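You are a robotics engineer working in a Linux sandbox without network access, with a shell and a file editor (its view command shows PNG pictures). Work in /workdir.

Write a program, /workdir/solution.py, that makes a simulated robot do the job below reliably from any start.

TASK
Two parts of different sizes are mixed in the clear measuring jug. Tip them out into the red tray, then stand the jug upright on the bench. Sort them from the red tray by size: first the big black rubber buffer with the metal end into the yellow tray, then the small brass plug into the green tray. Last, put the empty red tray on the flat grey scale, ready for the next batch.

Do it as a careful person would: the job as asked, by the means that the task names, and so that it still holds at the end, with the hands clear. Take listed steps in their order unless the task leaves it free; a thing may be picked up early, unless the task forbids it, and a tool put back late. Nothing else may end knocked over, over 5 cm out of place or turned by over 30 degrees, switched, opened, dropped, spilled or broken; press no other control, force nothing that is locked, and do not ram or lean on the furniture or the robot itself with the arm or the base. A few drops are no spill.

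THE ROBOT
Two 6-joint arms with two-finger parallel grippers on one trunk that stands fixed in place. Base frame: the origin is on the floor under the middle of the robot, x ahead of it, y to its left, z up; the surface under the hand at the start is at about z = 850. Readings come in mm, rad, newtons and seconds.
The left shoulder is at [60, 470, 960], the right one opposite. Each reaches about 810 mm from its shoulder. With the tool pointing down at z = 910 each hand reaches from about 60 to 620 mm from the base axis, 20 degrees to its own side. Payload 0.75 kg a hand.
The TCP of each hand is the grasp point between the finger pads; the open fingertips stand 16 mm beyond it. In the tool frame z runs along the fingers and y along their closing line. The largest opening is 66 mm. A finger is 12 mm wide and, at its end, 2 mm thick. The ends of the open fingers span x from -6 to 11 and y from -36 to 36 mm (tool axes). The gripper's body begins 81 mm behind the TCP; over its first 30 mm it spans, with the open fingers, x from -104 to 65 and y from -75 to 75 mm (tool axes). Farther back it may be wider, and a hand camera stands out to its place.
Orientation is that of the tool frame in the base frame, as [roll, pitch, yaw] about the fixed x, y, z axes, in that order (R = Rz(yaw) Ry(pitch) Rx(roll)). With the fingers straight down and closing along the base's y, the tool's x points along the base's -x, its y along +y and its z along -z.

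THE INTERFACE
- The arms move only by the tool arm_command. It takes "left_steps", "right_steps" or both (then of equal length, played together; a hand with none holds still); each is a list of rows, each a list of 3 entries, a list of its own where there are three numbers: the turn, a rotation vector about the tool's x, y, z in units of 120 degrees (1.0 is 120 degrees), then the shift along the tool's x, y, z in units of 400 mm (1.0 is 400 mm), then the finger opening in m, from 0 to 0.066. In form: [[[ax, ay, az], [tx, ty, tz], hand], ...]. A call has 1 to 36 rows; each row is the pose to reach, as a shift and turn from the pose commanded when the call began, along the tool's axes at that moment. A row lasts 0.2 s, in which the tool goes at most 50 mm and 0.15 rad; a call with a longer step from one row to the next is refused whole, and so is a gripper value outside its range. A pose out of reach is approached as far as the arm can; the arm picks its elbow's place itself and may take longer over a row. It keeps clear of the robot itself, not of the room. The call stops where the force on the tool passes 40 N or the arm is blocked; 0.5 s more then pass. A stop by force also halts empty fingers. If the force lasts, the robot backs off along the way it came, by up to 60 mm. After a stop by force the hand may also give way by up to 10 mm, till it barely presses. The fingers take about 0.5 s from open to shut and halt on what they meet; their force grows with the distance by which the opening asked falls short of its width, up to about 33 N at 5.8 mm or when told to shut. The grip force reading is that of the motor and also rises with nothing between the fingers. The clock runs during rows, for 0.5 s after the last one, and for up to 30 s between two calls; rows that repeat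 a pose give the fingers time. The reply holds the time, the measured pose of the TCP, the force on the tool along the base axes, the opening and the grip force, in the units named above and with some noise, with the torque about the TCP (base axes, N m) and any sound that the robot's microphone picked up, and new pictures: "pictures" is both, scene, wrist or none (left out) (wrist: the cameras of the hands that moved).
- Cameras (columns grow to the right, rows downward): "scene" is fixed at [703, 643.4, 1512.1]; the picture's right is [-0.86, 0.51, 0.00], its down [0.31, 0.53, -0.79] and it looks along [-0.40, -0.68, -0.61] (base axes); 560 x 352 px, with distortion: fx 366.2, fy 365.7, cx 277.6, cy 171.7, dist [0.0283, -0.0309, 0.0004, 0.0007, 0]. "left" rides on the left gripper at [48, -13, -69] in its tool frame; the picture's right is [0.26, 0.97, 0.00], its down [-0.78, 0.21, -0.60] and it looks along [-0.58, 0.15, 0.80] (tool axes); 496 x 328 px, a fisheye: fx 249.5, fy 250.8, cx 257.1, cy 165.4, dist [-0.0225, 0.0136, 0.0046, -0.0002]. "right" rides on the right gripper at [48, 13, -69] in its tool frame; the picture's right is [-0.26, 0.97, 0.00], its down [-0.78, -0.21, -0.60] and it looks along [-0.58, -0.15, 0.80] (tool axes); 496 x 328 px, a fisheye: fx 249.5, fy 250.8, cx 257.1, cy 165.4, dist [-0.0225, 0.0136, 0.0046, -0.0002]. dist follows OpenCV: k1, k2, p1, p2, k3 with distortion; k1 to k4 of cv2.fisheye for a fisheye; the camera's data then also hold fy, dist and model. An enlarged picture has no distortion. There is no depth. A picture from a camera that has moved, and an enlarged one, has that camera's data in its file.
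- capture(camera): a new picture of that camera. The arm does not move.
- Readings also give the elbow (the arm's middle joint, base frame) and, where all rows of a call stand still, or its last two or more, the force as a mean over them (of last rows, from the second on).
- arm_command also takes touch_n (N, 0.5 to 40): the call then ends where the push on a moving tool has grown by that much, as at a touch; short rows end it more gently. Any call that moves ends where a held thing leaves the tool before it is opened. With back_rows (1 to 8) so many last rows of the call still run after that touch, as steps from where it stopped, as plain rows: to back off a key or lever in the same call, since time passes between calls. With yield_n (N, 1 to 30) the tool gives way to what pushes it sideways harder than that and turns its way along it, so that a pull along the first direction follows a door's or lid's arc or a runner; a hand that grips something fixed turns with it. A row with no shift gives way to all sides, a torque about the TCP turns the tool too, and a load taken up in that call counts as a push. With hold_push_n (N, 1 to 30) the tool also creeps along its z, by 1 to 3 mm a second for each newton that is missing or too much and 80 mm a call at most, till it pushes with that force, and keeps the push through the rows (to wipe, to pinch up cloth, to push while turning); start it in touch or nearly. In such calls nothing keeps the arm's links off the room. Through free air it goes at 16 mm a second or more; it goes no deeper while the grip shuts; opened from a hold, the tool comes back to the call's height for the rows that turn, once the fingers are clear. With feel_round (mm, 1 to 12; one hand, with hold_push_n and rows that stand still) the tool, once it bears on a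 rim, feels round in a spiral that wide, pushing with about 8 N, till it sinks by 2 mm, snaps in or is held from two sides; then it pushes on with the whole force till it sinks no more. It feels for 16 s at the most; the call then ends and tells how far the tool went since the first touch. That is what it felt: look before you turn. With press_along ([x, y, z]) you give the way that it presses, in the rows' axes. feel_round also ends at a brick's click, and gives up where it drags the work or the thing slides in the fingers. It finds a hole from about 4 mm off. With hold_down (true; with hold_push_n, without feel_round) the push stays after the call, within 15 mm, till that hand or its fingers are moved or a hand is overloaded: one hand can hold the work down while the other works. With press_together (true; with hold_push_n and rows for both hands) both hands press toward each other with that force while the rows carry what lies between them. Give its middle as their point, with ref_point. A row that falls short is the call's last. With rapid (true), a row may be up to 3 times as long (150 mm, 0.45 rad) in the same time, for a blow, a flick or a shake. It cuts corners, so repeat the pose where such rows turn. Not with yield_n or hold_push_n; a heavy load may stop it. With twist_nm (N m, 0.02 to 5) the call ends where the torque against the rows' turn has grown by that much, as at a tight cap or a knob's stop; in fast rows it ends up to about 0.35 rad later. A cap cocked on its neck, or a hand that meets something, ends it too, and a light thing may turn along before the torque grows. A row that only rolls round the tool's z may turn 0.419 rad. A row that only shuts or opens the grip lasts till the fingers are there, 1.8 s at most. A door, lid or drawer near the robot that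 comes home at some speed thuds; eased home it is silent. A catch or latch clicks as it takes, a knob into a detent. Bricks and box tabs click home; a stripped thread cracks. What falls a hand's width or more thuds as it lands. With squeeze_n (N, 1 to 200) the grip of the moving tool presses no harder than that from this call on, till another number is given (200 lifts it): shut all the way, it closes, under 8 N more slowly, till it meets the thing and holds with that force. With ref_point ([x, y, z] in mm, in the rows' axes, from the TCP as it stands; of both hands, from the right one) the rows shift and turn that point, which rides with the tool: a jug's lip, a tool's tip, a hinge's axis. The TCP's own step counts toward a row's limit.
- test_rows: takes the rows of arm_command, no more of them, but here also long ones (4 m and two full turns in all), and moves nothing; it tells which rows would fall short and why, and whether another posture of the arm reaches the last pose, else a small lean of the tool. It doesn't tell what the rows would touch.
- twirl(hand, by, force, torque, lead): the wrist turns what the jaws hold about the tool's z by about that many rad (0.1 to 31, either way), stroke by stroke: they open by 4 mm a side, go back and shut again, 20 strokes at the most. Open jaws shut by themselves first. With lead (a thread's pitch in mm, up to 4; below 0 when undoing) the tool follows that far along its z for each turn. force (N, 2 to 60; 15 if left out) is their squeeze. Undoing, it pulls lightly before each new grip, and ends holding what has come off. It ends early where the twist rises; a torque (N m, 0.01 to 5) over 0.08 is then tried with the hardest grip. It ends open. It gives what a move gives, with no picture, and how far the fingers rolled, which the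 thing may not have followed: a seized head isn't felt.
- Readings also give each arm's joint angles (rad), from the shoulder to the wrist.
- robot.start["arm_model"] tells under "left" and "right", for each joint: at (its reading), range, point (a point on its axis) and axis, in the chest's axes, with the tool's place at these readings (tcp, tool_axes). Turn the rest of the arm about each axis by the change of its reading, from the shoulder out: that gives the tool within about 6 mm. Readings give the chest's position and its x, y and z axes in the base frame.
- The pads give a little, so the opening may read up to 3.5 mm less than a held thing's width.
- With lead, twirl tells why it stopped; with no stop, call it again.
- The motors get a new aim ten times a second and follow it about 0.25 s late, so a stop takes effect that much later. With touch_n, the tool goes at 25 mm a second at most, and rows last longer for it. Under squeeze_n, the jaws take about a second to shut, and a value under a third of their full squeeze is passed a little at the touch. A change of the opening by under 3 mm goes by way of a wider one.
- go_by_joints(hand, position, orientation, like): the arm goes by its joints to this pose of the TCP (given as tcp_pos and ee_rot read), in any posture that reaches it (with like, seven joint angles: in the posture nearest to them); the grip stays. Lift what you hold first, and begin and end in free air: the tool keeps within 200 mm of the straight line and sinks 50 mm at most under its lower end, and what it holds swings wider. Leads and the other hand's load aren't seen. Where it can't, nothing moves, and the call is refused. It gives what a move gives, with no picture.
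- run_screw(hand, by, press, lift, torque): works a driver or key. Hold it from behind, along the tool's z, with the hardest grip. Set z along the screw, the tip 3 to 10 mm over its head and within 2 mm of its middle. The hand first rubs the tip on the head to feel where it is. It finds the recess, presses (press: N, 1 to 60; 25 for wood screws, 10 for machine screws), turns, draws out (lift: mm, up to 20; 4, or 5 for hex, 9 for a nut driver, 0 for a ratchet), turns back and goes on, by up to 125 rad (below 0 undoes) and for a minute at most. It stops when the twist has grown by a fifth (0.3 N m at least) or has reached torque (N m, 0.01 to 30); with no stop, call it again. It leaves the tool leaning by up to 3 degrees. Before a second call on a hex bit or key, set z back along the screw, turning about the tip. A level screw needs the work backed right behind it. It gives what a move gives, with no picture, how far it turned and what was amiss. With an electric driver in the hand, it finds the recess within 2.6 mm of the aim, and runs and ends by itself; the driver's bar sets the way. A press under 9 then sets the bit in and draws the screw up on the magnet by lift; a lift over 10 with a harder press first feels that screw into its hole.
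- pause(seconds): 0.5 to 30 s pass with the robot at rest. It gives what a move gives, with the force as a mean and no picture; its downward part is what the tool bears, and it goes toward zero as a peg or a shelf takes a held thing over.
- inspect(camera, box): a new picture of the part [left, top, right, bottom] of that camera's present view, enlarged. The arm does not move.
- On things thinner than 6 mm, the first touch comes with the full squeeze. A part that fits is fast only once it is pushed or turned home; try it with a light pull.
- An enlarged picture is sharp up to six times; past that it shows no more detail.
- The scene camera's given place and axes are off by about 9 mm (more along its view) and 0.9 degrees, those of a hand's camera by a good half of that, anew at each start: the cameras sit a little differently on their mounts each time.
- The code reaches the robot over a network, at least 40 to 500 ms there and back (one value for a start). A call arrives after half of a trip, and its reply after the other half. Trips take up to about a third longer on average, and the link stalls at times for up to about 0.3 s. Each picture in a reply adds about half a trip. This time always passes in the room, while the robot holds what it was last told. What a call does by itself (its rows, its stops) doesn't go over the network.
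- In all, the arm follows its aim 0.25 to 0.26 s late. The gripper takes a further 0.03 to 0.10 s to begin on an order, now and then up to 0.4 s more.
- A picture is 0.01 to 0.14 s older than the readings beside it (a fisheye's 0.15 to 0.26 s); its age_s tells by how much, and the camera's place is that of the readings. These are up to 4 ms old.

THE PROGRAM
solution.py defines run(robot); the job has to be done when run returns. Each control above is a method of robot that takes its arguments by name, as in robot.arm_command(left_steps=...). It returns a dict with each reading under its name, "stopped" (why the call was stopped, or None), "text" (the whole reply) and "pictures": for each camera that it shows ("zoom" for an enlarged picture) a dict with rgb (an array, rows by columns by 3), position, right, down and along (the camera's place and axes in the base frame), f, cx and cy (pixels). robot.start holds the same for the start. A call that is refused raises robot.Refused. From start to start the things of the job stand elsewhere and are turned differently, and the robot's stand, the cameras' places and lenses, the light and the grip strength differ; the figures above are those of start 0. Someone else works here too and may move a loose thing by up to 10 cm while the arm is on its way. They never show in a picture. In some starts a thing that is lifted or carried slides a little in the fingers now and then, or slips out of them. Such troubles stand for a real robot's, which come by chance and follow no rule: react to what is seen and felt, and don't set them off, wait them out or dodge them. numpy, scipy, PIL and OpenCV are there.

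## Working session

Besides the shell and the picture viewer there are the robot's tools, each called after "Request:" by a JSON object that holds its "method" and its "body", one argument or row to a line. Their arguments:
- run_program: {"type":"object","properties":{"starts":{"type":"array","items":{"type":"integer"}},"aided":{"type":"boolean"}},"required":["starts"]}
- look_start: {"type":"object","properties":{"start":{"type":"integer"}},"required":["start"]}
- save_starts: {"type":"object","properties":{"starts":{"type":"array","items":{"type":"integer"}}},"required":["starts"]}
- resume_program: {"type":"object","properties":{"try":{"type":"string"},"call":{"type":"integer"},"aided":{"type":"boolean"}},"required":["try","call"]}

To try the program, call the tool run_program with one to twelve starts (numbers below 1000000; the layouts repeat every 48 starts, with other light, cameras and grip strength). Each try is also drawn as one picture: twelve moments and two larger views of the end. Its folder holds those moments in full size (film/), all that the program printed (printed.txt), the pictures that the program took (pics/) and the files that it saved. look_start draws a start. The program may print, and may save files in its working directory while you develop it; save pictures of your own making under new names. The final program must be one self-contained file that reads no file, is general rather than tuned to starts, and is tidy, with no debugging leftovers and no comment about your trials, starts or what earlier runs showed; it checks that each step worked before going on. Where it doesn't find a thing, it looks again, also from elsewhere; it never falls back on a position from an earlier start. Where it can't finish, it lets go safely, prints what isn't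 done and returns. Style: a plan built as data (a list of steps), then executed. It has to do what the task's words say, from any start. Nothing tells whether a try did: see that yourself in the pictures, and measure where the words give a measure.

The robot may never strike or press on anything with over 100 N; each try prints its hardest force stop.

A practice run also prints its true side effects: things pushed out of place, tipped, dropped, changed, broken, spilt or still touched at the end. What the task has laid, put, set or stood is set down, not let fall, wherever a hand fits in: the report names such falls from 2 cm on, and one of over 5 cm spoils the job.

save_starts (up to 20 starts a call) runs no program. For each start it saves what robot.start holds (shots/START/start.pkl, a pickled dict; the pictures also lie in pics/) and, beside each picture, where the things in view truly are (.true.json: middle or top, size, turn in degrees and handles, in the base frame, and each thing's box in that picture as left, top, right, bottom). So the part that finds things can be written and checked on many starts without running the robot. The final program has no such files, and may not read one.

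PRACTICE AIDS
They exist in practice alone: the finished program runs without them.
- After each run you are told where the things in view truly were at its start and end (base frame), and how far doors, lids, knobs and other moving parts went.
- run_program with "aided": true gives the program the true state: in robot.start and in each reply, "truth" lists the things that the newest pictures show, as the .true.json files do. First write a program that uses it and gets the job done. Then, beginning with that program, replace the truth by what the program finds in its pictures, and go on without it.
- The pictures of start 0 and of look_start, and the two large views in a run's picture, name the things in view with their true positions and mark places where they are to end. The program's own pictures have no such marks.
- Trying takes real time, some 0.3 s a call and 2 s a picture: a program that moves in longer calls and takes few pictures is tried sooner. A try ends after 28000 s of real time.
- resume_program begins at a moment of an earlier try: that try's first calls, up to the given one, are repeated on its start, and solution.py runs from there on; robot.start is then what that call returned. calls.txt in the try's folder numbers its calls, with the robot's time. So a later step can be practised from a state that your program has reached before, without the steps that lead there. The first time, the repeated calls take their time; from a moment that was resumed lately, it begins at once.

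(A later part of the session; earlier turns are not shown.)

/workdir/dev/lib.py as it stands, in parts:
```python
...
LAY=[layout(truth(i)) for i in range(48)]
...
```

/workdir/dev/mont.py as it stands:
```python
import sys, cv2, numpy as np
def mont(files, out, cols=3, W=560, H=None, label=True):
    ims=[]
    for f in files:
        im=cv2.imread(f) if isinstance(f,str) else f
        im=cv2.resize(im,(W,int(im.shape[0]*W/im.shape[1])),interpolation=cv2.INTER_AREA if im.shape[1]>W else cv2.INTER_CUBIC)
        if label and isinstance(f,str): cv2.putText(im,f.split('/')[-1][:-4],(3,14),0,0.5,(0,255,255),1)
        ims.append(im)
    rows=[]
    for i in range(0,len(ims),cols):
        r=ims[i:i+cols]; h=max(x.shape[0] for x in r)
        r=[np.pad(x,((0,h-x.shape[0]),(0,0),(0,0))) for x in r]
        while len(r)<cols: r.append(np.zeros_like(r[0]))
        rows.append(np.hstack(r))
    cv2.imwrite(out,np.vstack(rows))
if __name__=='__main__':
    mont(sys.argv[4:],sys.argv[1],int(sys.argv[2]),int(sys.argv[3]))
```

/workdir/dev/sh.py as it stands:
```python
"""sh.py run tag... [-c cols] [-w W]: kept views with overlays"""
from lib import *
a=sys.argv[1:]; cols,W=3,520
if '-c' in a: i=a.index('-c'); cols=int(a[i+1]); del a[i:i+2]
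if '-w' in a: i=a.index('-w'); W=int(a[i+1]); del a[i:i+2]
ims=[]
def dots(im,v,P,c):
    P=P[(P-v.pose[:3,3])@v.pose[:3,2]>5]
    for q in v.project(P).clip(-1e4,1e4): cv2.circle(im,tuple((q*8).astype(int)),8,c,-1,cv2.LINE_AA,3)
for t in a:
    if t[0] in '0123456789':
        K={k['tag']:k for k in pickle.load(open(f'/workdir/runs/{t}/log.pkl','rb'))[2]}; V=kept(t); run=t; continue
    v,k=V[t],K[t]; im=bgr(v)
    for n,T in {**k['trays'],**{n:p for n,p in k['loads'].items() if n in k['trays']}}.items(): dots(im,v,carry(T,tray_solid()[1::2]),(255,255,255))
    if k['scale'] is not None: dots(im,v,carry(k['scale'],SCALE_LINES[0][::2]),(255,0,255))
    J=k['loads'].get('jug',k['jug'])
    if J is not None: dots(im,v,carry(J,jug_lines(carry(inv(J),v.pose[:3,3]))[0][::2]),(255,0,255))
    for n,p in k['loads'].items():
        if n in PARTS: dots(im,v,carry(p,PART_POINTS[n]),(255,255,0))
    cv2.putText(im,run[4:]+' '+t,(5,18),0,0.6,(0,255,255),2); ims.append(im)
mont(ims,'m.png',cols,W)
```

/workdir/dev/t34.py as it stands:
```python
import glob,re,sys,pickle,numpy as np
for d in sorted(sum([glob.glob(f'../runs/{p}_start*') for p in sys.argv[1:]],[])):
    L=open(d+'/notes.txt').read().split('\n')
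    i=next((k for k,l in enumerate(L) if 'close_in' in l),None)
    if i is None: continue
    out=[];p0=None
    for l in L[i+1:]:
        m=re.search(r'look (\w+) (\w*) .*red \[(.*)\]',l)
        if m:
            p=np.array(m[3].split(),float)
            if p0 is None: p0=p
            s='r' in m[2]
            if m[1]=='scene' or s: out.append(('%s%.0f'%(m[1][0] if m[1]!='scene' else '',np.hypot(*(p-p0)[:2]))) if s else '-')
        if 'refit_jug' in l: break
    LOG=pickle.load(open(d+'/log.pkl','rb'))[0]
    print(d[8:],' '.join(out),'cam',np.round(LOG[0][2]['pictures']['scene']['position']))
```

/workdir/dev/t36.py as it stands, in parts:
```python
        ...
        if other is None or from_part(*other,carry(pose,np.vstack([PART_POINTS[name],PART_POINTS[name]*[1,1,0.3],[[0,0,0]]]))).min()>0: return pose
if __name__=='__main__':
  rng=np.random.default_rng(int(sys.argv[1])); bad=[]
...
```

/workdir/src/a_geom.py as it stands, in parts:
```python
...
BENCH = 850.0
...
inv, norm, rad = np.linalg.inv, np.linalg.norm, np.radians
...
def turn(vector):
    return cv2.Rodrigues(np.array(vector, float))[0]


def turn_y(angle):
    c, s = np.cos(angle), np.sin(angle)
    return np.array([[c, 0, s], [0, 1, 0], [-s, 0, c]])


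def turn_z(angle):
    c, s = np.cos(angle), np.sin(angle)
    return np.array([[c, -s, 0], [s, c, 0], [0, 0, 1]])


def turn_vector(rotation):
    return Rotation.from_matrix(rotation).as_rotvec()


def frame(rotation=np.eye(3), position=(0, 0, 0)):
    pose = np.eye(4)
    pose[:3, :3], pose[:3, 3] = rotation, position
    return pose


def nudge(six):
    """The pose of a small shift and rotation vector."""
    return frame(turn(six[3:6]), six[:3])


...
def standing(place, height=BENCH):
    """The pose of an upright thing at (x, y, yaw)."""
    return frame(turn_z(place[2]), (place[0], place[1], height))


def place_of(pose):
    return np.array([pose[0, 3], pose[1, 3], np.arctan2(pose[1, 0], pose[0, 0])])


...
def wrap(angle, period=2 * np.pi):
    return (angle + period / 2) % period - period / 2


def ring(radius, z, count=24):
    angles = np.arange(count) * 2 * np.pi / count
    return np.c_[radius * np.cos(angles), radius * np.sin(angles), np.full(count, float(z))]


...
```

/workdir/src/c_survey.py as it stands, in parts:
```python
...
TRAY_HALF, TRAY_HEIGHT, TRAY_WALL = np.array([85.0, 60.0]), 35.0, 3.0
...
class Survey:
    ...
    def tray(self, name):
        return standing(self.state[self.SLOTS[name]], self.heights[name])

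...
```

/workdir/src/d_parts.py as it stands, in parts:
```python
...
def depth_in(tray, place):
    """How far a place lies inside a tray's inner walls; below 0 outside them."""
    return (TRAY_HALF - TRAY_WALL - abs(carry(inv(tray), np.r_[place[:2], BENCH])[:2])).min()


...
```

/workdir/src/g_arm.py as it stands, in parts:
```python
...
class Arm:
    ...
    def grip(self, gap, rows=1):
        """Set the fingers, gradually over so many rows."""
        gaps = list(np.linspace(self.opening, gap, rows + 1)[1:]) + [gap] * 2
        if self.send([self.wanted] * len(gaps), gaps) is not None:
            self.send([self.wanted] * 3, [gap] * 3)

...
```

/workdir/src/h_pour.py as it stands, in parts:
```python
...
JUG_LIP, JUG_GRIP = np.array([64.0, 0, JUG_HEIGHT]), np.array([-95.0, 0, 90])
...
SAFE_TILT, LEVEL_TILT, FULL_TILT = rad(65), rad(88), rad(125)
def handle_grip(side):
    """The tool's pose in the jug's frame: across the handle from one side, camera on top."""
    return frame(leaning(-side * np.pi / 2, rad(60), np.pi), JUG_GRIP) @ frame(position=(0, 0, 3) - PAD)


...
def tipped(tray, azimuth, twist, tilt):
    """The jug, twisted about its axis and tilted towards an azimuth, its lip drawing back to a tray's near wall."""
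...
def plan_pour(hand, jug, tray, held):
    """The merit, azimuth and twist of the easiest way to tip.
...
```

```bash
cd /workdir/dev; python dg.py 013; python t34.py 013; sed -n '/== empty_jug/,$p' ../runs/013_start16/notes.txt | cut -c1-150 | sed -n '18,62p'
```

```text
start14 jug .72 .49 .61 | gap 6.4 38.3 22.8 2.1 | buff .77@90 .77@90 .55@90 .80@88 .67@90 .23@97 | plug .89@0 .82@0 .93@5 .83@0 .93@3 .81@95 | grasp l8.3/54/40 l7.1/54/40 r7.8/38/24 r6.6/38/24 | scale .93 .73 .68 | cpu 91
start16 jug .68 .47 .52 | gap 6.6 | buff .18@9 -.12@90 .46@90 .41@9 .33@82 -.00@127 -.06@90 .00@127 .00@127 .00@127 -.02@56 .00@127 .12@66 .24@50 -.16@125 .00@127 .64@9 .51@5 .04@35 -.04@91 .26@12 .00@127 .00@124 .00@127 .00@127 .47@126 -.09@18 .41@1 .35@1 -.07@125 -.11@33 .00@127 .51@11 .12@16 .52@7 .20@39 .48@6 .11@16 | plug .71@100 .62@90 .57@91 | grasp l8.8/54/40 l7.6/54/40 | cpu 148
      [96] FAIL the buffer is no longer where it was
      [112] FAIL the buffer is no longer where it was
      [127] FAIL the buffer is no longer where it was
      [133] FAIL the buffer is no longer where it was
      [139] FAIL the buffer is no longer where it was
start17 jug .66 .53 .59 | gap 6.0 37.7 29.9 2.1 | buff .91@127 .91@126 .84@150 .89@144 .62@90 | plug .80@97 .75@95 .79@94 .67@95 .80@90 .81@91 | grasp l7.9/46/40 l6.6/46/40 l8.0/45/31 l6.8/45/31 | scale .93 .65 .71 | cpu 91
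start18 jug .72 .55 .64 | gap 7.1 29.2 49.3 30.4 2.0 | buff .81@90 .46@129 .83@90 .77@90 .85@90 .75@90 | plug .91@101 .90@98 .76@97 .91@96 .83@92 .77@95 .82@90 .80@96 .86@101 .87@94 | grasp l8.3/44/30 l7.2/44/30 l7.6/59/50 l6.5/59/50 l8.4/45/31 l7.2/45/31 | scale .92 .72 .72 | cpu 111
start20 jug .69 .47 .61 | gap 6.2 28.9 38.8 26.3 2.1 | buff .69@97 .48@126 .70@99 .62@99 .56@96 .69@98 .52@119 .44@108 .70@90 | plug .88@179 .93@180 .91@180 .95@180 .90@180 .87@180 .87@180 .89@180 .91@180 .86@180 .94@180 | grasp l8.7/45/31 l7.5/45/31 l5.8/34/30 l5.3/39/30 l5.6/46/40 l4.6/54/40 r8.7/45/31 r7.5/45/31 | scale .83 .77 .55 | cpu 128
      [35] moved {'yellow'}
      [98] FAIL the left fingers came down on something
start21 jug .69 .37 .40 | gap 8.0 49.2 30.1 2.1 | buff .80@90 .80@90 .62@90 .85@90 .77@90 .13@97 | plug .82@89 .66@90 .80@88 .69@97 .82@95 .56@95 | grasp l8.2/64/50 l7.0/64/50 r8.4/45/31 r6.9/45/31 | scale .84 .74 .60 | cpu 95
start22 jug .65 .50 .48 | gap 8.3 38.0 30.2 2.0 | buff .88@90 .86@90 .79@90 .55@90 .76@90 | plug .72@98 .50@91 .70@97 .67@97 .75@101 .67@90 | grasp l7.7/54/40 l6.8/49/40 r8.3/45/31 r7.2/45/31 | scale .86 .78 .73 | cpu 92
start7 jug .61 .50 .42 | gap 8.5 38.7 29.4 2.1 | buff .82@90 .82@90 .74@90 .81@90 .69@90 -.10@14 | plug .72@91 .75@92 .79@92 .68@92 .80@93 .49@86 | grasp l8.8/54/40 l7.7/54/40 r7.9/39/30 r7.0/44/30 | scale .87 .81 .72 | cpu 93
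      [92] moved {'yellow'}
      [104] moved {'yellow'}
013_start14 0 1 0 0 6 6 6 6 cam [ 809.  319. 1683.]
013_start16 - - - - - - - - cam [-275.  229. 1578.]
013_start17 0 0 1 2 24 23 23 23 cam [ 523.  613. 1645.]
013_start18 0 1 2 2 18 23 23 23 cam [ 626.  436. 1676.]
013_start20 0 1 1 1 1 3 3 3 l4 cam [1045.  391. 1875.]
013_start21 0 0 0 1 5 6 5 5 cam [ 208.  607. 1535.]
013_start22 0 0 0 0 12 11 11 11 cam [ 409.  509. 1644.]
013_start7 - 1 1 - - - - - l28 cam [-148.  208. 1696.]
[36] look scene gy  red [270.   -2.7  90.1]
[38] look scene gy  red [270.   -2.6  90.1]
[43] follow left touch err [ 0.7 -0.2  2.3]
[46] put_down left <[268.6 304.3 935.8] tilt120 yaw2>
[48] look left gy  red [270.3  -2.8  90.1]
[48] refit_jug 0.52 [264.8 398.4   1.6]
[53] look right gr  red [276.4  20.9  91.7]
[54] fit_part buffer 1 <[ 230.9 -127.6  877.9] tilt9 yaw0> 0.18
[55] fit_part buffer 1 <[350.2  80.9 870. ] tilt90 yaw120> -0.12
[58] look left gry  red [274.7  22.5  91.7]
[59] fit_part buffer 1 <[395.  -14.2 874. ] tilt90 yaw-90> 0.46
[61] look left ry  red [274.9  22.7  91.6]
[62] fit_part plug 1 <[295.9  89.9 868.4] tilt100 yaw36> 0.71
[62] == bring buffer red
[64] look left gry  red [274.5  22.9  91.6]
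[65] fit_part buffer 1 <[463.7   9.4 881.8] tilt9 yaw0> 0.41
[66] fit_part buffer 1 <[396.2 -12.9 877.3] tilt82 yaw-84> 0.33
[67] fit_part buffer 1 <[539.7  72.6 872.1] tilt127 yaw-60> -0.00
[69] look left ry  red [274.6  23.   91.6]
[70] fit_part buffer 1 <[363.6  13.2 870. ] tilt90 yaw-90> -0.06
[72] look left ry  red [274.7  22.6  91.7]
[73] fit_part buffer 1 <[512.3 264.4 872.1] tilt127 yaw180> 0.00
[74] fit_part buffer 1 <[354.3 266.4 872.1] tilt127 yaw120> 0.00
[75] fit_part buffer 1 <[298.3 188.4 868.1] tilt127 yaw60> 0.00
[77] look left gr  red [274.8  22.6  91.7]
[78] fit_part buffer 1 <[318.  130.3 880.6] tilt56 yaw53> -0.02
[80] look left gy  red [274.8  22.4  91.7]
[81] fit_part buffer 1 <[460.  222.  872.1] tilt127 yaw180> 0.00
[82] fit_part buffer 1 <[314.  129.5 878.4] tilt66 yaw57> 0.12
[84] look left r  red [274.9  22.7  91.7]
[85] fit_part buffer 1 <[387.5  41.5 885.3] tilt50 yaw-108> 0.24
[86] fit_part buffer 1 <[ 130.  -368.   868.4] tilt125 yaw-0> -0.16
[88] look left gy  red [275.   22.7  91.7]
[89] fit_part buffer 1 <[470.  216.  872.1] tilt127 yaw-60> 0.00
[90] fit_part buffer 1 <[317.  130.8 877.8] tilt9 yaw59> 0.64
[92] look left gry  red [275.2  22.7  91.7]
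[93] fit_part buffer 2 <[318.5 131.  876.6] tilt5 yaw2> 0.51
[93] fit_part plug 2 <[296.   90.  867.7] tilt90 yaw-0> 0.62
[93] plan_grasp buffer (8.87 left <[319.3 133.1 877.5] tilt172 yaw-111> 54.00 40.00)
[95] look left   red [275.2  22.7  91.7]
[96] fit_part buffer 1 <[320.8 130.5 881.9] tilt35 yaw-4> 0.04
[96] plan_grasp buffer (7.66 left <[322.7 134.2 883.3] tilt169 yaw-120> 54.00 40.00)
[96] FAILED the buffer is no longer where it was
[96] == g False
[96] let_go
```

```bash
cd /workdir/dev && python sh.py 013_start16 w24 w26 w28 w30 w32 w34 w36 w53 w58 z78 z90 z96 -c 4 -w 480
```

```text
(no output)
```

View /workdir/dev/m.png

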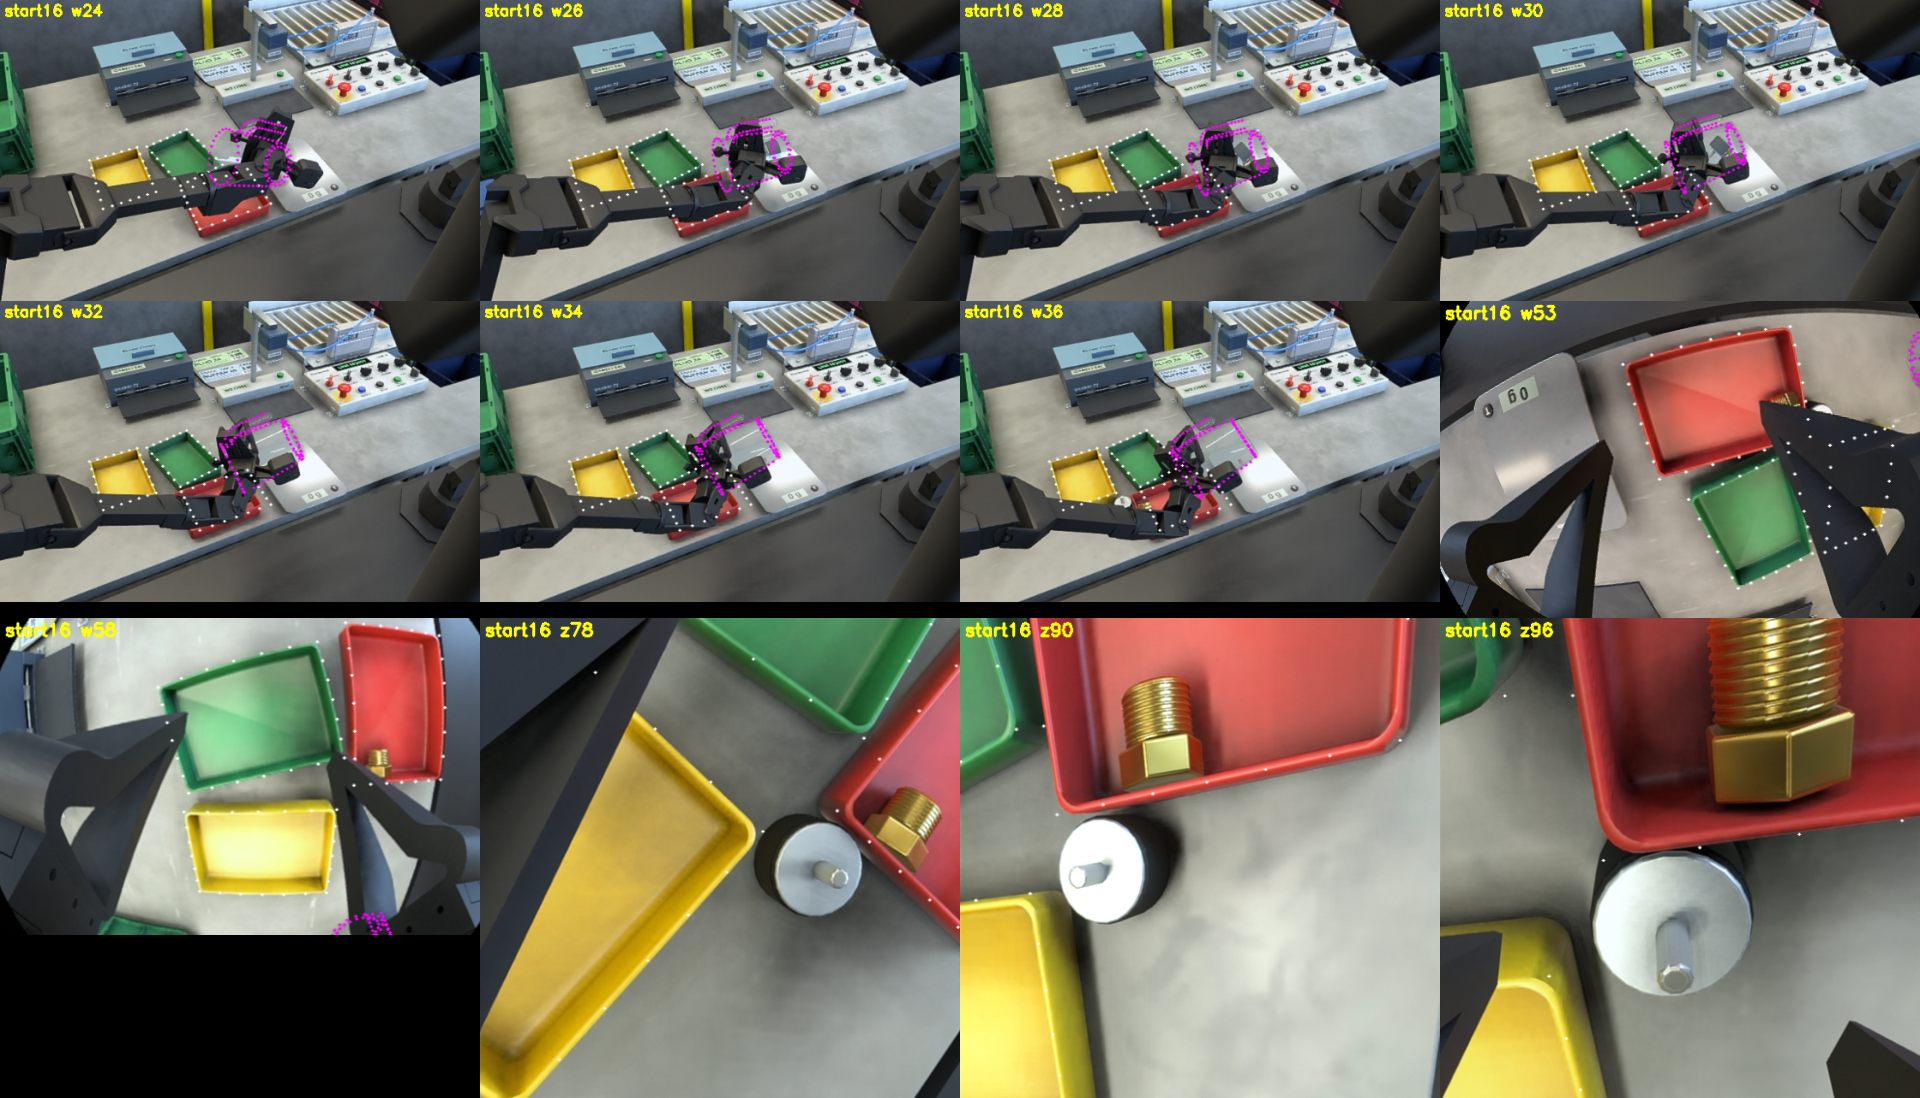

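```bash
cd /workdir/dev && cat ev.py; python ev.py 013_start16 buffer z78 buffer z82 buffer z90 buffer z96 buffer z59 buffer z65; python -c "import mujoco" ; sed -n '/== bring buffer yellow/,/== bring plug green/p' ../runs/013_start20/notes.txt | cut -c1-150
```

```text
"""ev.py run tag name ...: picture with fit and the evidence"""
from lib import *
a=sys.argv[1:]; ims=[]
for t in a:
    if t[0] in '0123456789': V=kept(t); run=t; continue
    if t in PARTS: name=t; continue
    v=V[t]; E=part_evidence(v,v.trays); eye=v.pose[:3,3]; ax=v.pose[:3,2]; hit=eye+ax*(870-eye[2])/ax[2]
    P=spot_part([v],v.trays,name,hit,60); pose,q=fit_part([v],v.trays,name,P[0] if P else hit); im=bgr(v)
    e=E[PARTS[name][0].material]; m=np.dstack([E[name]*255*(e<=0),e.clip(0)*255,(-e).clip(0)*200]).clip(0,255).astype(np.uint8); m[v.clear==0]=90
    first=0
    for rod in PARTS[name]:
        for x in (im,m): cv2.polylines(x,[cv2.convexHull(v.project(carry(pose,PART_POINTS[name][first:first+2*rod.sides])).astype(np.int32))],True,(255,255,0),1)
        first+=2*rod.sides
    cv2.putText(im,'%s %s q%.2f b%.2f g%d'%(run[4:],t,q,part_blend(v,E,name,pose),v.grey.mean()),(5,22),0,0.8,(0,255,255),2); ims+=[im,m]
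mont(ims,'m.png',6,270)
[83] == bring buffer yellow
[85] look left r  red [345.2   5.2 -81.8]
[86] fit_part buffer 1 <[370.4  76.  874.2] tilt99 yaw-84> 0.70
[88] look left gr  red [345.1   5.2 -81.8]
[89] fit_part buffer 2 <[369.9  76.5 874.2] tilt99 yaw-86> 0.62
[89] fit_part plug 2 <[344.1   1.7 869. ] tilt180 yaw163> 0.87
[89] plan_grasp buffer (5.82 left <[367.8  69.6 897. ] tilt171 yaw8> 34.00 30.00)
[91] look left r  red [345.    5.3 -81.8]
[92] fit_part buffer 1 <[366.6  73.2 874.2] tilt96 yaw-90> 0.56
[92] plan_grasp buffer (5.35 left <[366.5  65.5 900.7] tilt174 yaw22> 39.00 30.00)
[98] follow left touch err [ 0.2 -2.4  8. ]
[98] TROUBLE in close_in the left fingers came down on something
[98] FAILED the left fingers came down on something
[98] == g False
[102] let_go
[102] == bring buffer yellow
[104] look left r  red [344.8  11.1 -80.5]
[105] fit_part buffer 1 <[367.5  81.1 874.2] tilt98 yaw-84> 0.69
[107] look left gr  red [345.1  10.9 -80.5]
[108] fit_part buffer 2 <[369.9  63.9 873. ] tilt119 yaw121> 0.52
[108] fit_part plug 2 <[344.7   6.9 869. ] tilt180 yaw166> 0.87
[108] plan_grasp buffer (5.61 left <[361.2  72.3 889.6] tilt146 yaw91> 46.40 40.00)
[110] look left gry  red [345.   10.8 -80.6]
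[111] fit_part buffer 1 <[372.2  62.4 873.9] tilt108 yaw131> 0.44
[111] plan_grasp buffer (4.66 left <[363.8  68.7 886.5] tilt146 yaw90> 54.00 40.00)
[117] follow left touch err [ 1.3 -0.5  0.4]
[118] close_in left err [-1.8  1.4  0.8] gap 38.80
[121] look left ry  red [343.6  12.1 -81.4]
[124] follow left touch err [ 0.4 -0.1 -0.9]
[127] put_down left <[512.1 199.  888.3] tilt158 yaw31>
[128] look left ry  red [343.6  11.9 -81.5]
[129] fit_part buffer 1 <[536.3 218.7 874. ] tilt90 yaw30> 0.70
[129] == bring plug green
```

View /workdir/dev/m.png

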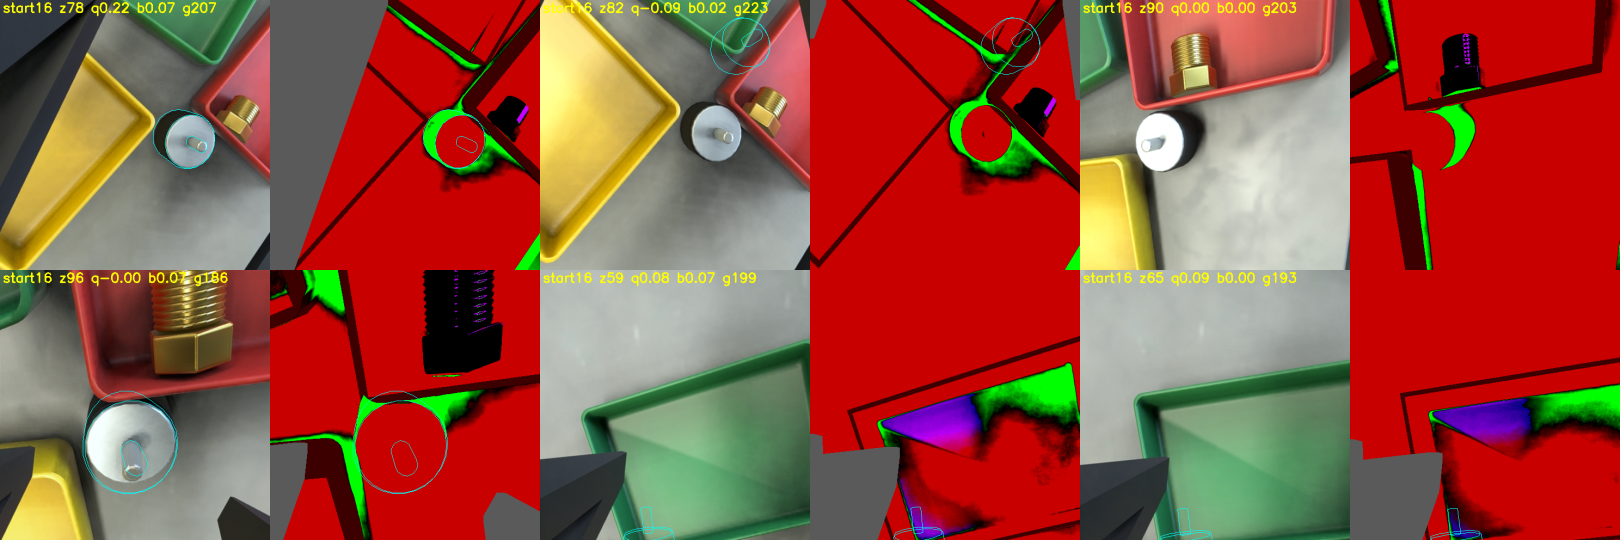

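```bash
cd /workdir/dev && python ev.py 013_start20 buffer z86 z89 z92 z105 z108 z111 013_start18 buffer z54 013_start17 z54 013_start14 z69 2>&1 | tail -3; grep "fit_part buffer" ../runs/013_start1[478]/notes.txt | cut -c9-120
```

```text
    v=V[t]; E=part_evidence(v,v.trays); eye=v.pose[:3,3]; ax=v.pose[:3,2]; hit=eye+ax*(870-eye[2])/ax[2]
      ~^^^
KeyError: 'z54'
013_start14/notes.txt:[51] fit_part buffer 1 <[322.2  20.9 874. ] tilt90 yaw-120> 0.77
013_start14/notes.txt:[57] fit_part buffer 1 <[323.7  21.  874. ] tilt90 yaw-150> 0.77
013_start14/notes.txt:[60] fit_part buffer 2 <[323.4  21.1 874. ] tilt90 yaw-150> 0.55
013_start14/notes.txt:[63] fit_part buffer 1 <[324.4  22.8 875. ] tilt88 yaw-142> 0.80
013_start14/notes.txt:[81] fit_part buffer 1 <[594.4 223.1 874. ] tilt90 yaw60> 0.67
013_start14/notes.txt:[88] fit_part buffer 2 <[185.6  49.7 870.2] tilt97 yaw-15> 0.23
013_start17/notes.txt:[51] fit_part buffer 1 <[379.1 135.2 872.3] tilt127 yaw-120> 0.91
013_start17/notes.txt:[57] fit_part buffer 1 <[380.2 134.8 872.3] tilt126 yaw-120> 0.91
013_start17/notes.txt:[60] fit_part buffer 2 <[372.4 123.  877.7] tilt150 yaw61> 0.84
013_start17/notes.txt:[63] fit_part buffer 1 <[371.9 123.2 876.7] tilt144 yaw60> 0.89
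013_start17/notes.txt:[81] fit_part buffer 1 <[611.9 214.3 874. ] tilt90 yaw-60> 0.62
013_start18/notes.txt:[53] fit_part buffer 1 <[350.2  46.4 874. ] tilt90 yaw180> 0.81
013_start18/notes.txt:[73] fit_part buffer 2 <[187.2 249.2 868.7] tilt129 yaw-119> 0.46
013_start18/notes.txt:[97] fit_part buffer 1 <[357.6  52.8 874. ] tilt90 yaw180> 0.83
013_start18/notes.txt:[100] fit_part buffer 2 <[357.5  52.9 874. ] tilt90 yaw150> 0.77
013_start18/notes.txt:[103] fit_part buffer 1 <[358.3  54.1 874. ] tilt90 yaw150> 0.85
013_start18/notes.txt:[121] fit_part buffer 1 <[545.3 176.5 874. ] tilt90 yaw90> 0.75
```

View /workdir/dev/m.png

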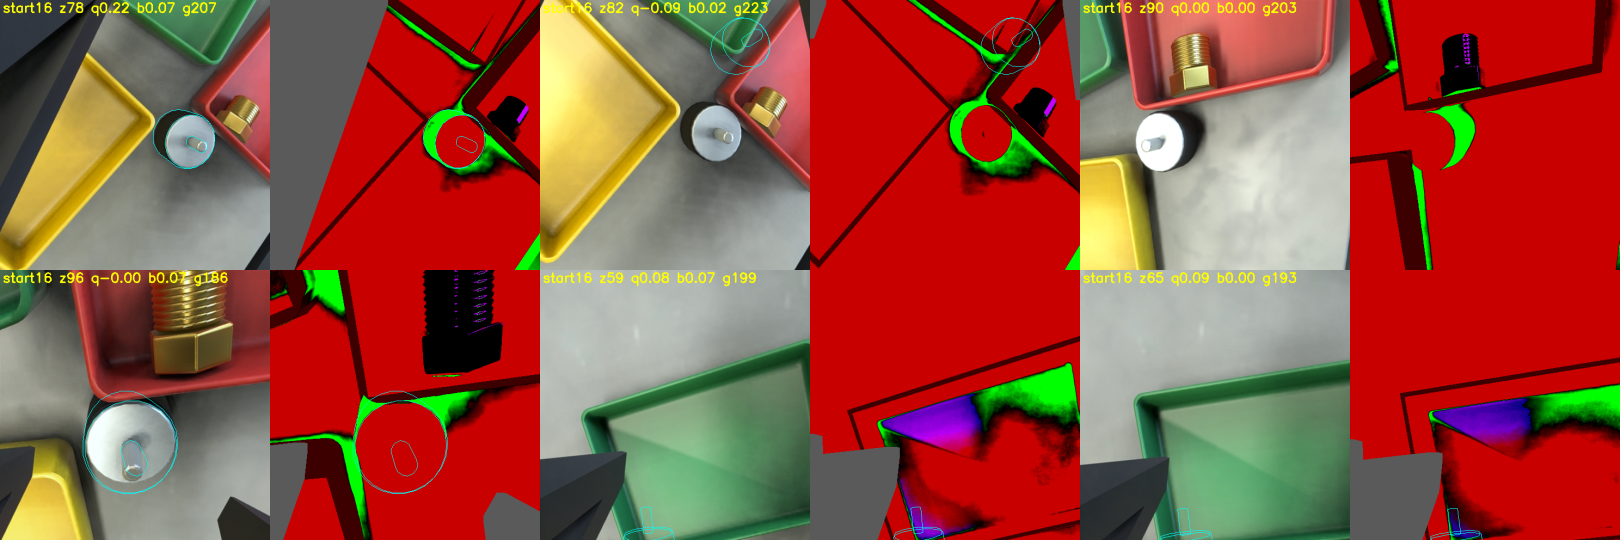

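```bash
cd /workdir/dev && python ev.py 013_start20 buffer z86 z89 z92 z105 z108 z111 013_start17 z57 z60 z63 013_start14 z57 z60 z63 && echo ok; sed -n '/refit_jug/,/== bring buffer yellow/p' ../runs/013_start18/notes.txt | tail -32 | cut -c1-140
```

```text
ok
[37] look scene gry  red [310.2  15.1  -9.9]
[39] look scene gry  red [310.2  14.9  -9.9]
[44] follow left touch err [ 1.6 -1.5  3.5]
[47] put_down left <[395.6 305.4 934.1] tilt120 yaw-2>
[49] look left gy  red [307.8  18.2  -9.9]
[49] refit_jug 0.64 [397.  400.    1.5]
[52] look left r  red [308.4  18.7 -10.3]
[53] fit_part buffer 1 <[350.2  46.4 874. ] tilt90 yaw180> 0.81
[55] look left r  red [308.6  18.6 -10.2]
[60] look right gry  red [315.4  23.9  -9.3]
[64] look left gry  red [315.1  22.9  -9.3]
[66] look left ry  red [315.3  23.2  -9.3]
[67] fit_part plug 1 <[283.  189.2 864.7] tilt101 yaw-176> 0.91
[67] == bring buffer red
[67] == bring plug red
[69] look left gr  red [315.4  23.5  -9.3]
[70] fit_part plug 1 <[281.9 186.7 864.3] tilt98 yaw121> 0.90
[72] look left y  red [315.4  23.4  -9.3]
[73] fit_part buffer 2 <[187.2 249.2 868.7] tilt129 yaw-119> 0.46
[73] fit_part plug 2 <[281.4 188.7 863.7] tilt97 yaw108> 0.76
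[73] plan_grasp plug (8.33 left <[283.2 185.9 875.1] tilt173 yaw98> 44.00 30.00)
[75] look left r  red [315.5  24.   -9.3]
[76] fit_part plug 1 <[283.2 189.2 863.6] tilt96 yaw109> 0.91
[76] plan_grasp plug (7.26 left <[284.8 186.4 875. ] tilt174 yaw98> 44.00 30.00)
[82] follow left touch err [0.9 0.2 0. ]
[83] close_in left err [0.7 0.5 0.8] gap 29.20
[86] look left gr  red [315.7  24.2  -9.3]
[89] follow left touch err [ 1.4  0.4 -0.6]
[92] put_down left <[316.2  21.9 879.7] tilt180 yaw90>
[93] look left r  red [315.6  24.3  -9.3]
[94] fit_part plug 1 <[319.9  24.2 867.6] tilt92 yaw97> 0.83
[94] == bring buffer yellow
```

View /workdir/dev/m.png

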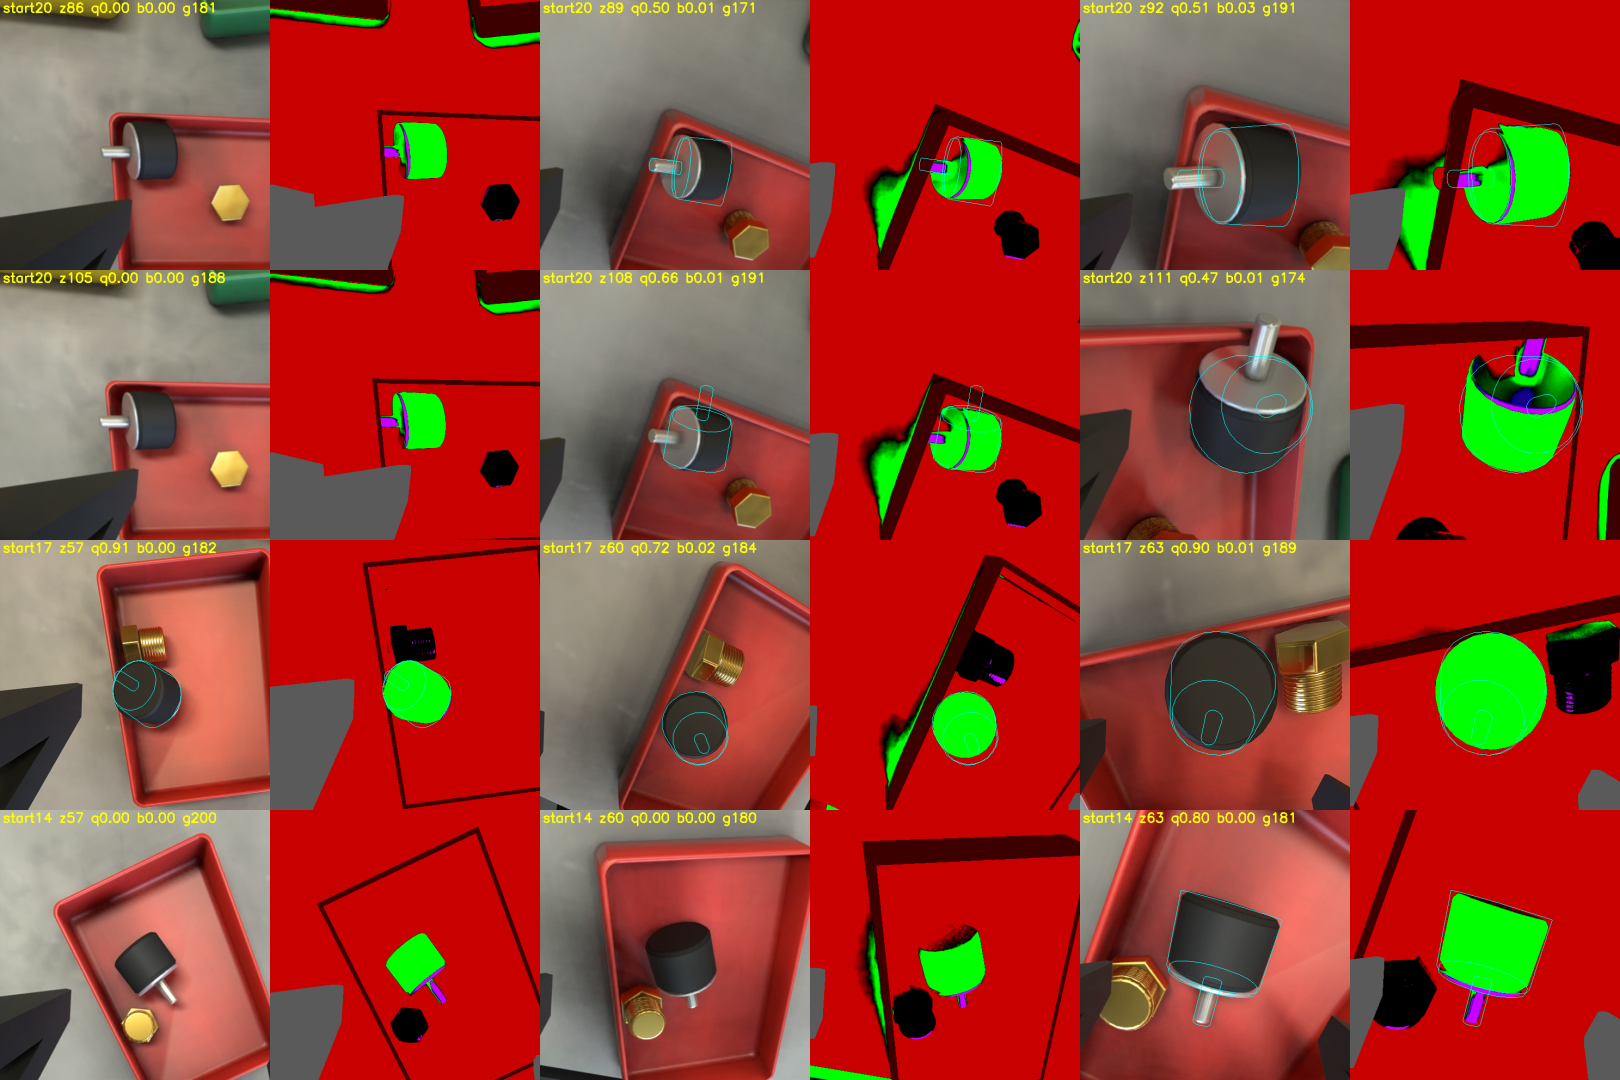

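```bash
cd /workdir/dev && grep -h "fit_part plug" ../runs/013_start20/notes.txt | head -3; for d in ../runs/0*_start*; do [ -f $d/notes.txt ] && grep -l "== bring plug red" $d/notes.txt >/dev/null && echo -n "$(basename $d):$(awk '/== bring buffer red/{a=$1} /== bring buffer yellow/{if(!b)b=$1} END{print (a==b)?"ok":"SPILL"}' $d/notes.txt) "; done; echo; python - <<'E'
from lib import *
for i in (16,18,20,7,14,17,21,22,13,12,31):
    l=LAY[i]; jug=standing(l['jug']); T=standing(l['red'])
    (m,az,tw),s=max((plan_pour('left',jug,T,inv(handle_grip(s))),s) for s in (1,-1))
    way=turn_z(az)[:,0]; room=(TRAY_HALF/np.maximum(abs(way@T[:3,:2]),1e-6)).min()
    print(i,'az %.0f tw %.0f m %.2f room %.0f off %.0f'%(np.degrees(az),np.degrees(tw),m,room,np.degrees(wrap(az-l['red'][2],np.pi/2))),s)
E
```

```text
[56] fit_part plug 1 <[435.1 111.5 865.2] tilt179 yaw163> 0.88
[59] fit_part plug 1 <[435.3 112.5 865. ] tilt180 yaw160> 0.93
[62] fit_part plug 2 <[434.8 112.8 865. ] tilt180 yaw160> 0.91
009_start6:ok 010_start19:SPILL 010_start4:ok 011_start0:ok 011_start1:ok 011_start19:ok 011_start2:ok 011_start31:ok 011_start5:ok 012_start10:ok 012_start11:ok 012_start12:ok 012_start13:ok 012_start6:ok 012_start7:ok 012_start8:ok 012_start9:ok 013_start14:ok 013_start17:ok 013_start18:SPILL 013_start20:SPILL 013_start21:ok 013_start22:ok 013_start7:ok 
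16 az 85 tw 0 m 0.29 room 85 off -5 1
18 az 75 tw 0 m 0.30 room 60 off -1 1
20 az 85 tw 0 m 0.27 room 87 off -13 1
7 az 80 tw 0 m 0.30 room 60 off -2 1
14 az 85 tw 0 m 0.24 room 69 off -29 1
17 az 90 tw 0 m 0.25 room 61 off -12 1
21 az 85 tw 0 m 0.29 room 85 off -5 1
22 az 75 tw 0 m 0.28 room 85 off 5 1
13 az 85 tw 0 m 0.26 room 62 off -16 1
12 az 85 tw 0 m 0.30 room 60 off 0 1
31 az 70 tw 0 m 0.20 room 76 off -38 1
```

```bash
cd /workdir/dev && python -c "
import importlib.util as u
print({m:bool(u.find_spec(m)) for m in ('mujoco','pybullet','numba','torch')})"; which gcc g++ cc; cat sh.py | head -40
```

```text
{'mujoco': True, 'pybullet': False, 'numba': False, 'torch': False}
"""sh.py run tag... [-c cols] [-w W]: kept views with overlays"""
from lib import *
a=sys.argv[1:]; cols,W=3,520
if '-c' in a: i=a.index('-c'); cols=int(a[i+1]); del a[i:i+2]
if '-w' in a: i=a.index('-w'); W=int(a[i+1]); del a[i:i+2]
ims=[]
def dots(im,v,P,c):
    P=P[(P-v.pose[:3,3])@v.pose[:3,2]>5]
    for q in v.project(P).clip(-1e4,1e4): cv2.circle(im,tuple((q*8).astype(int)),8,c,-1,cv2.LINE_AA,3)
for t in a:
    if t[0] in '0123456789':
        K={k['tag']:k for k in pickle.load(open(f'/workdir/runs/{t}/log.pkl','rb'))[2]}; V=kept(t); run=t; continue
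    v,k=V[t],K[t]; im=bgr(v)
    for n,T in {**k['trays'],**{n:p for n,p in k['loads'].items() if n in k['trays']}}.items(): dots(im,v,carry(T,tray_solid()[1::2]),(255,255,255))
    if k['scale'] is not None: dots(im,v,carry(k['scale'],SCALE_LINES[0][::2]),(255,0,255))
    J=k['loads'].get('jug',k['jug'])
    if J is not None: dots(im,v,carry(J,jug_lines(carry(inv(J),v.pose[:3,3]))[0][::2]),(255,0,255))
    for n,p in k['loads'].items():
        if n in PARTS: dots(im,v,carry(p,PART_POINTS[n]),(255,255,0))
    cv2.putText(im,run[4:]+' '+t,(5,18),0,0.6,(0,255,255),2); ims.append(im)
mont(ims,'m.png',cols,W)which: no gcc in (/usr/local/sbin:/usr/local/bin:/usr/sbin:/usr/bin:/sbin:/bin)
which: no g++ in (/usr/local/sbin:/usr/local/bin:/usr/sbin:/usr/bin:/sbin:/bin)
which: no cc in (/usr/local/sbin:/usr/local/bin:/usr/sbin:/usr/bin:/sbin:/bin)
```

```bash
cd /workdir/dev && cat > poursim.py <<'E'
"""My own rough model of the pour, to compare paths."""
from lib import *
import mujoco
def q4(R): x,y,z,w=Rotation.from_matrix(R).as_quat(); return np.array([w,x,y,z])
def S(a): return ' '.join('%.6f'%x for x in a)
def model(rng):
    fj,fr,fb,ft=rng.uniform(0.2,0.4),rng.uniform(0.3,0.9),rng.uniform(0.25,0.45),rng.uniform(0.25,0.5)
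    sol='solref="%.4f %.2f"'%(rng.uniform(0.004,0.008),rng.uniform(0.5,1))
    walls=''; N=int(rng.choice([12,16,24])); ph=rng.choice([0,0.5])
    for k in range(N):
        a=(k+ph)*2*np.pi/N; R=turn_z(a)@turn_y(np.arctan2(9.5,145))
        walls+=f'<geom type="box" size="0.0015 {0.06*np.tan(np.pi/N)} 0.0725" pos="{S(turn_z(a)@[0.0535,0,0.0725])}" quat="{S(q4(R))}"/>'
    hexa=S((np.vstack([ring(15.6,-15,6),ring(15.6,-3,6)])/1000).ravel()); mt=rng.uniform(0.05,0.1)
    return mujoco.MjModel.from_xml_string(f'''<mujoco><option timestep="0.002" cone="elliptic" impratio="5"><flag multiccd="enable"/></option>
<default><geom {sol} friction="{fj} 0.005 0.0001"/></default><asset><mesh name="hex" vertex="{hexa}"/></asset><worldbody>
<geom type="plane" size="2 2 1" pos="0 0 0.85" friction="{ft}"/>
<body name="goal" mocap="true"/>
<body name="jug" gravcomp="1"><freejoint/><inertial pos="0 0 0.07" mass="0.5" diaginertia="0.003 0.003 0.003"/><geom type="cylinder" size="0.049 0.002" pos="0 0 0.002"/>{walls}</body>
<body name="tray"><freejoint/><geom type="box" size="0.085 0.06 0.002" pos="0 0 0.002" mass="{mt*.6}" friction="{ft}"/>
{''.join(f'<geom type="box" size="0.085 0.0015 0.0175" pos="0 {s*0.0585} 0.0175" mass="{mt*.11}" friction="{ft}"/><geom type="box" size="0.0015 0.06 0.0175" pos="{s*0.0835} 0 0.0175" mass="{mt*.09}" friction="{ft}"/>' for s in (1,-1))}</body>
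<body name="buffer"><freejoint/><geom type="cylinder" size="0.02 0.014" pos="0 0 -0.011" mass="0.045" friction="{fr}"/><geom type="cylinder" size="0.0195 0.001" pos="0 0 0.004" mass="0.02" friction="{fb}"/><geom type="cylinder" size="0.004 0.01" pos="0 0 0.015" mass="0.008" friction="{fb}"/></body>
<body name="plug"><freejoint/><geom type="mesh" mesh="hex" mass="0.06" friction="{fb}"/><geom type="cylinder" size="0.012 0.009" pos="0 0 0.006" mass="0.06" friction="{fb}"/></body>
</worldbody><equality><weld body1="goal" body2="jug" solref="0.01 1"/></equality></mujoco>''')
def trial(seed,design):
    rng=np.random.default_rng(seed); m=model(rng); d=mujoco.MjData(m)
    az=np.pi/2; tray=standing((300,0,az+rng.choice([0,np.pi/2])+rng.normal(0,0.25)))
    err=nudge(np.r_[rng.normal(0,3,3),rng.normal(0,0.03,3)]); grip=frame(position=JUG_GRIP); err=grip@err@inv(grip)
    def put(k,P): d.qpos[7*k:7*k+7]=np.r_[P[:3,3]/1000,q4(P[:3,:3])]
    def get(k): return frame(Rotation.from_quat(np.roll(d.qpos[7*k+3:7*k+7],-1)).as_matrix(),d.qpos[7*k:7*k+3]*1000)
    cur=standing((300,-80,az),BENCH+70); J=cur@err
    put(0,J); put(1,tray); put(2,J@frame(position=(-20,0,29.5))); put(3,J@frame(turn_z(rng.uniform(0,1)),(20,0,19.5)))
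    info=dict(top=0,fell=[None,None],tilt=0)
    def run(P,T):
        nonlocal cur
        n=max(int(T/0.02),1); sp=turn_vector(cur[:3,:3].T@P[:3,:3])
        for k in range(1,n+1):
            X=frame(cur[:3,:3]@turn(sp*k/n),cur[:3,3]+(P[:3,3]-cur[:3,3])*k/n)@err
            d.mocap_pos[0]=X[:3,3]/1000; d.mocap_quat[0]=q4(X[:3,:3]); mujoco.mj_step(m,d,10)
        cur=P
        for k in (0,1):
            if info['fell'][k] is None and d.qpos[14+7*k+2]<0.885: info['fell'][k]=round(np.degrees(np.arccos(P[2,2])))
    d.mocap_pos[0]=J[:3,3]/1000; d.mocap_quat[0]=q4(J[:3,:3]); run(cur,0.2)
    blind=rng.random()<0.1
    def watch(): return tray if blind else standing(place_of(get(1)))
    design(run,lambda:cur,watch,az); run(cur,0.5)
    T=get(1); res=[]
    for k in (2,3):
        P=get(k); L=inv(T)@P; res.append('out' if depth_in(T,P[:2,3])<0 or T[2,2]<0.95 else 'high' if L[2,3]>33 else 'ok')
    return res,norm(T[:2,3]-tray[:2,3]),info['fell'],depth_in(T,get(2)[:2,3])
def old(run,cur,watch,az):
    pose=watch(); run(tipped(pose,az,0,SAFE_TILT),3)
    for t in np.linspace(SAFE_TILT,LEVEL_TILT,13): run(tipped(pose,az,0,t),0.2)
    for t in np.linspace(LEVEL_TILT,FULL_TILT,7)[1:]:
        run(cur(),1.0); run(tipped(watch(),az,0,t),1.2)
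    run(cur(),1); pose=watch()
    for t in np.linspace(FULL_TILT,SAFE_TILT,15)[1:]: run(tipped(pose,az,0,t),0.1)
def job(a): return trial(a[0],globals()[a[1]])
def compare(names,n):
    import multiprocessing as mp
    with mp.Pool(2) as p:
        for name in names:
            t0=time.time(); R=p.map(job,[(s,name) for s in range(n)])
            sh=np.array([r[1] for r in R]); f=np.array([[x or 0 for x in r[2]] for r in R])
            print(name,'buffer out %d high %d plug out %d high %d of %d'%(*[sum(r[0][k]==w for r in R) for k in (0,1) for w in ('out','high')],n),'shove',np.percentile(sh,[10,50,90]).round(),'fell',np.percentile(f,[10,50,90],axis=0).T.round().tolist(),'%.0fs'%(time.time()-t0),[s for s,r in enumerate(R) if r[0]!=['ok','ok']][:10],flush=True)
if __name__=='__main__': compare(['old'],int(sys.argv[1]))
E
OMP_NUM_THREADS=1 python poursim.py 60
```

```text
old buffer out 1 high 0 plug out 0 high 0 of 60 shove [ 1.  3. 14.] fell [[100.0, 106.0, 113.0], [106.0, 113.0, 114.0]] 65s [29]
```

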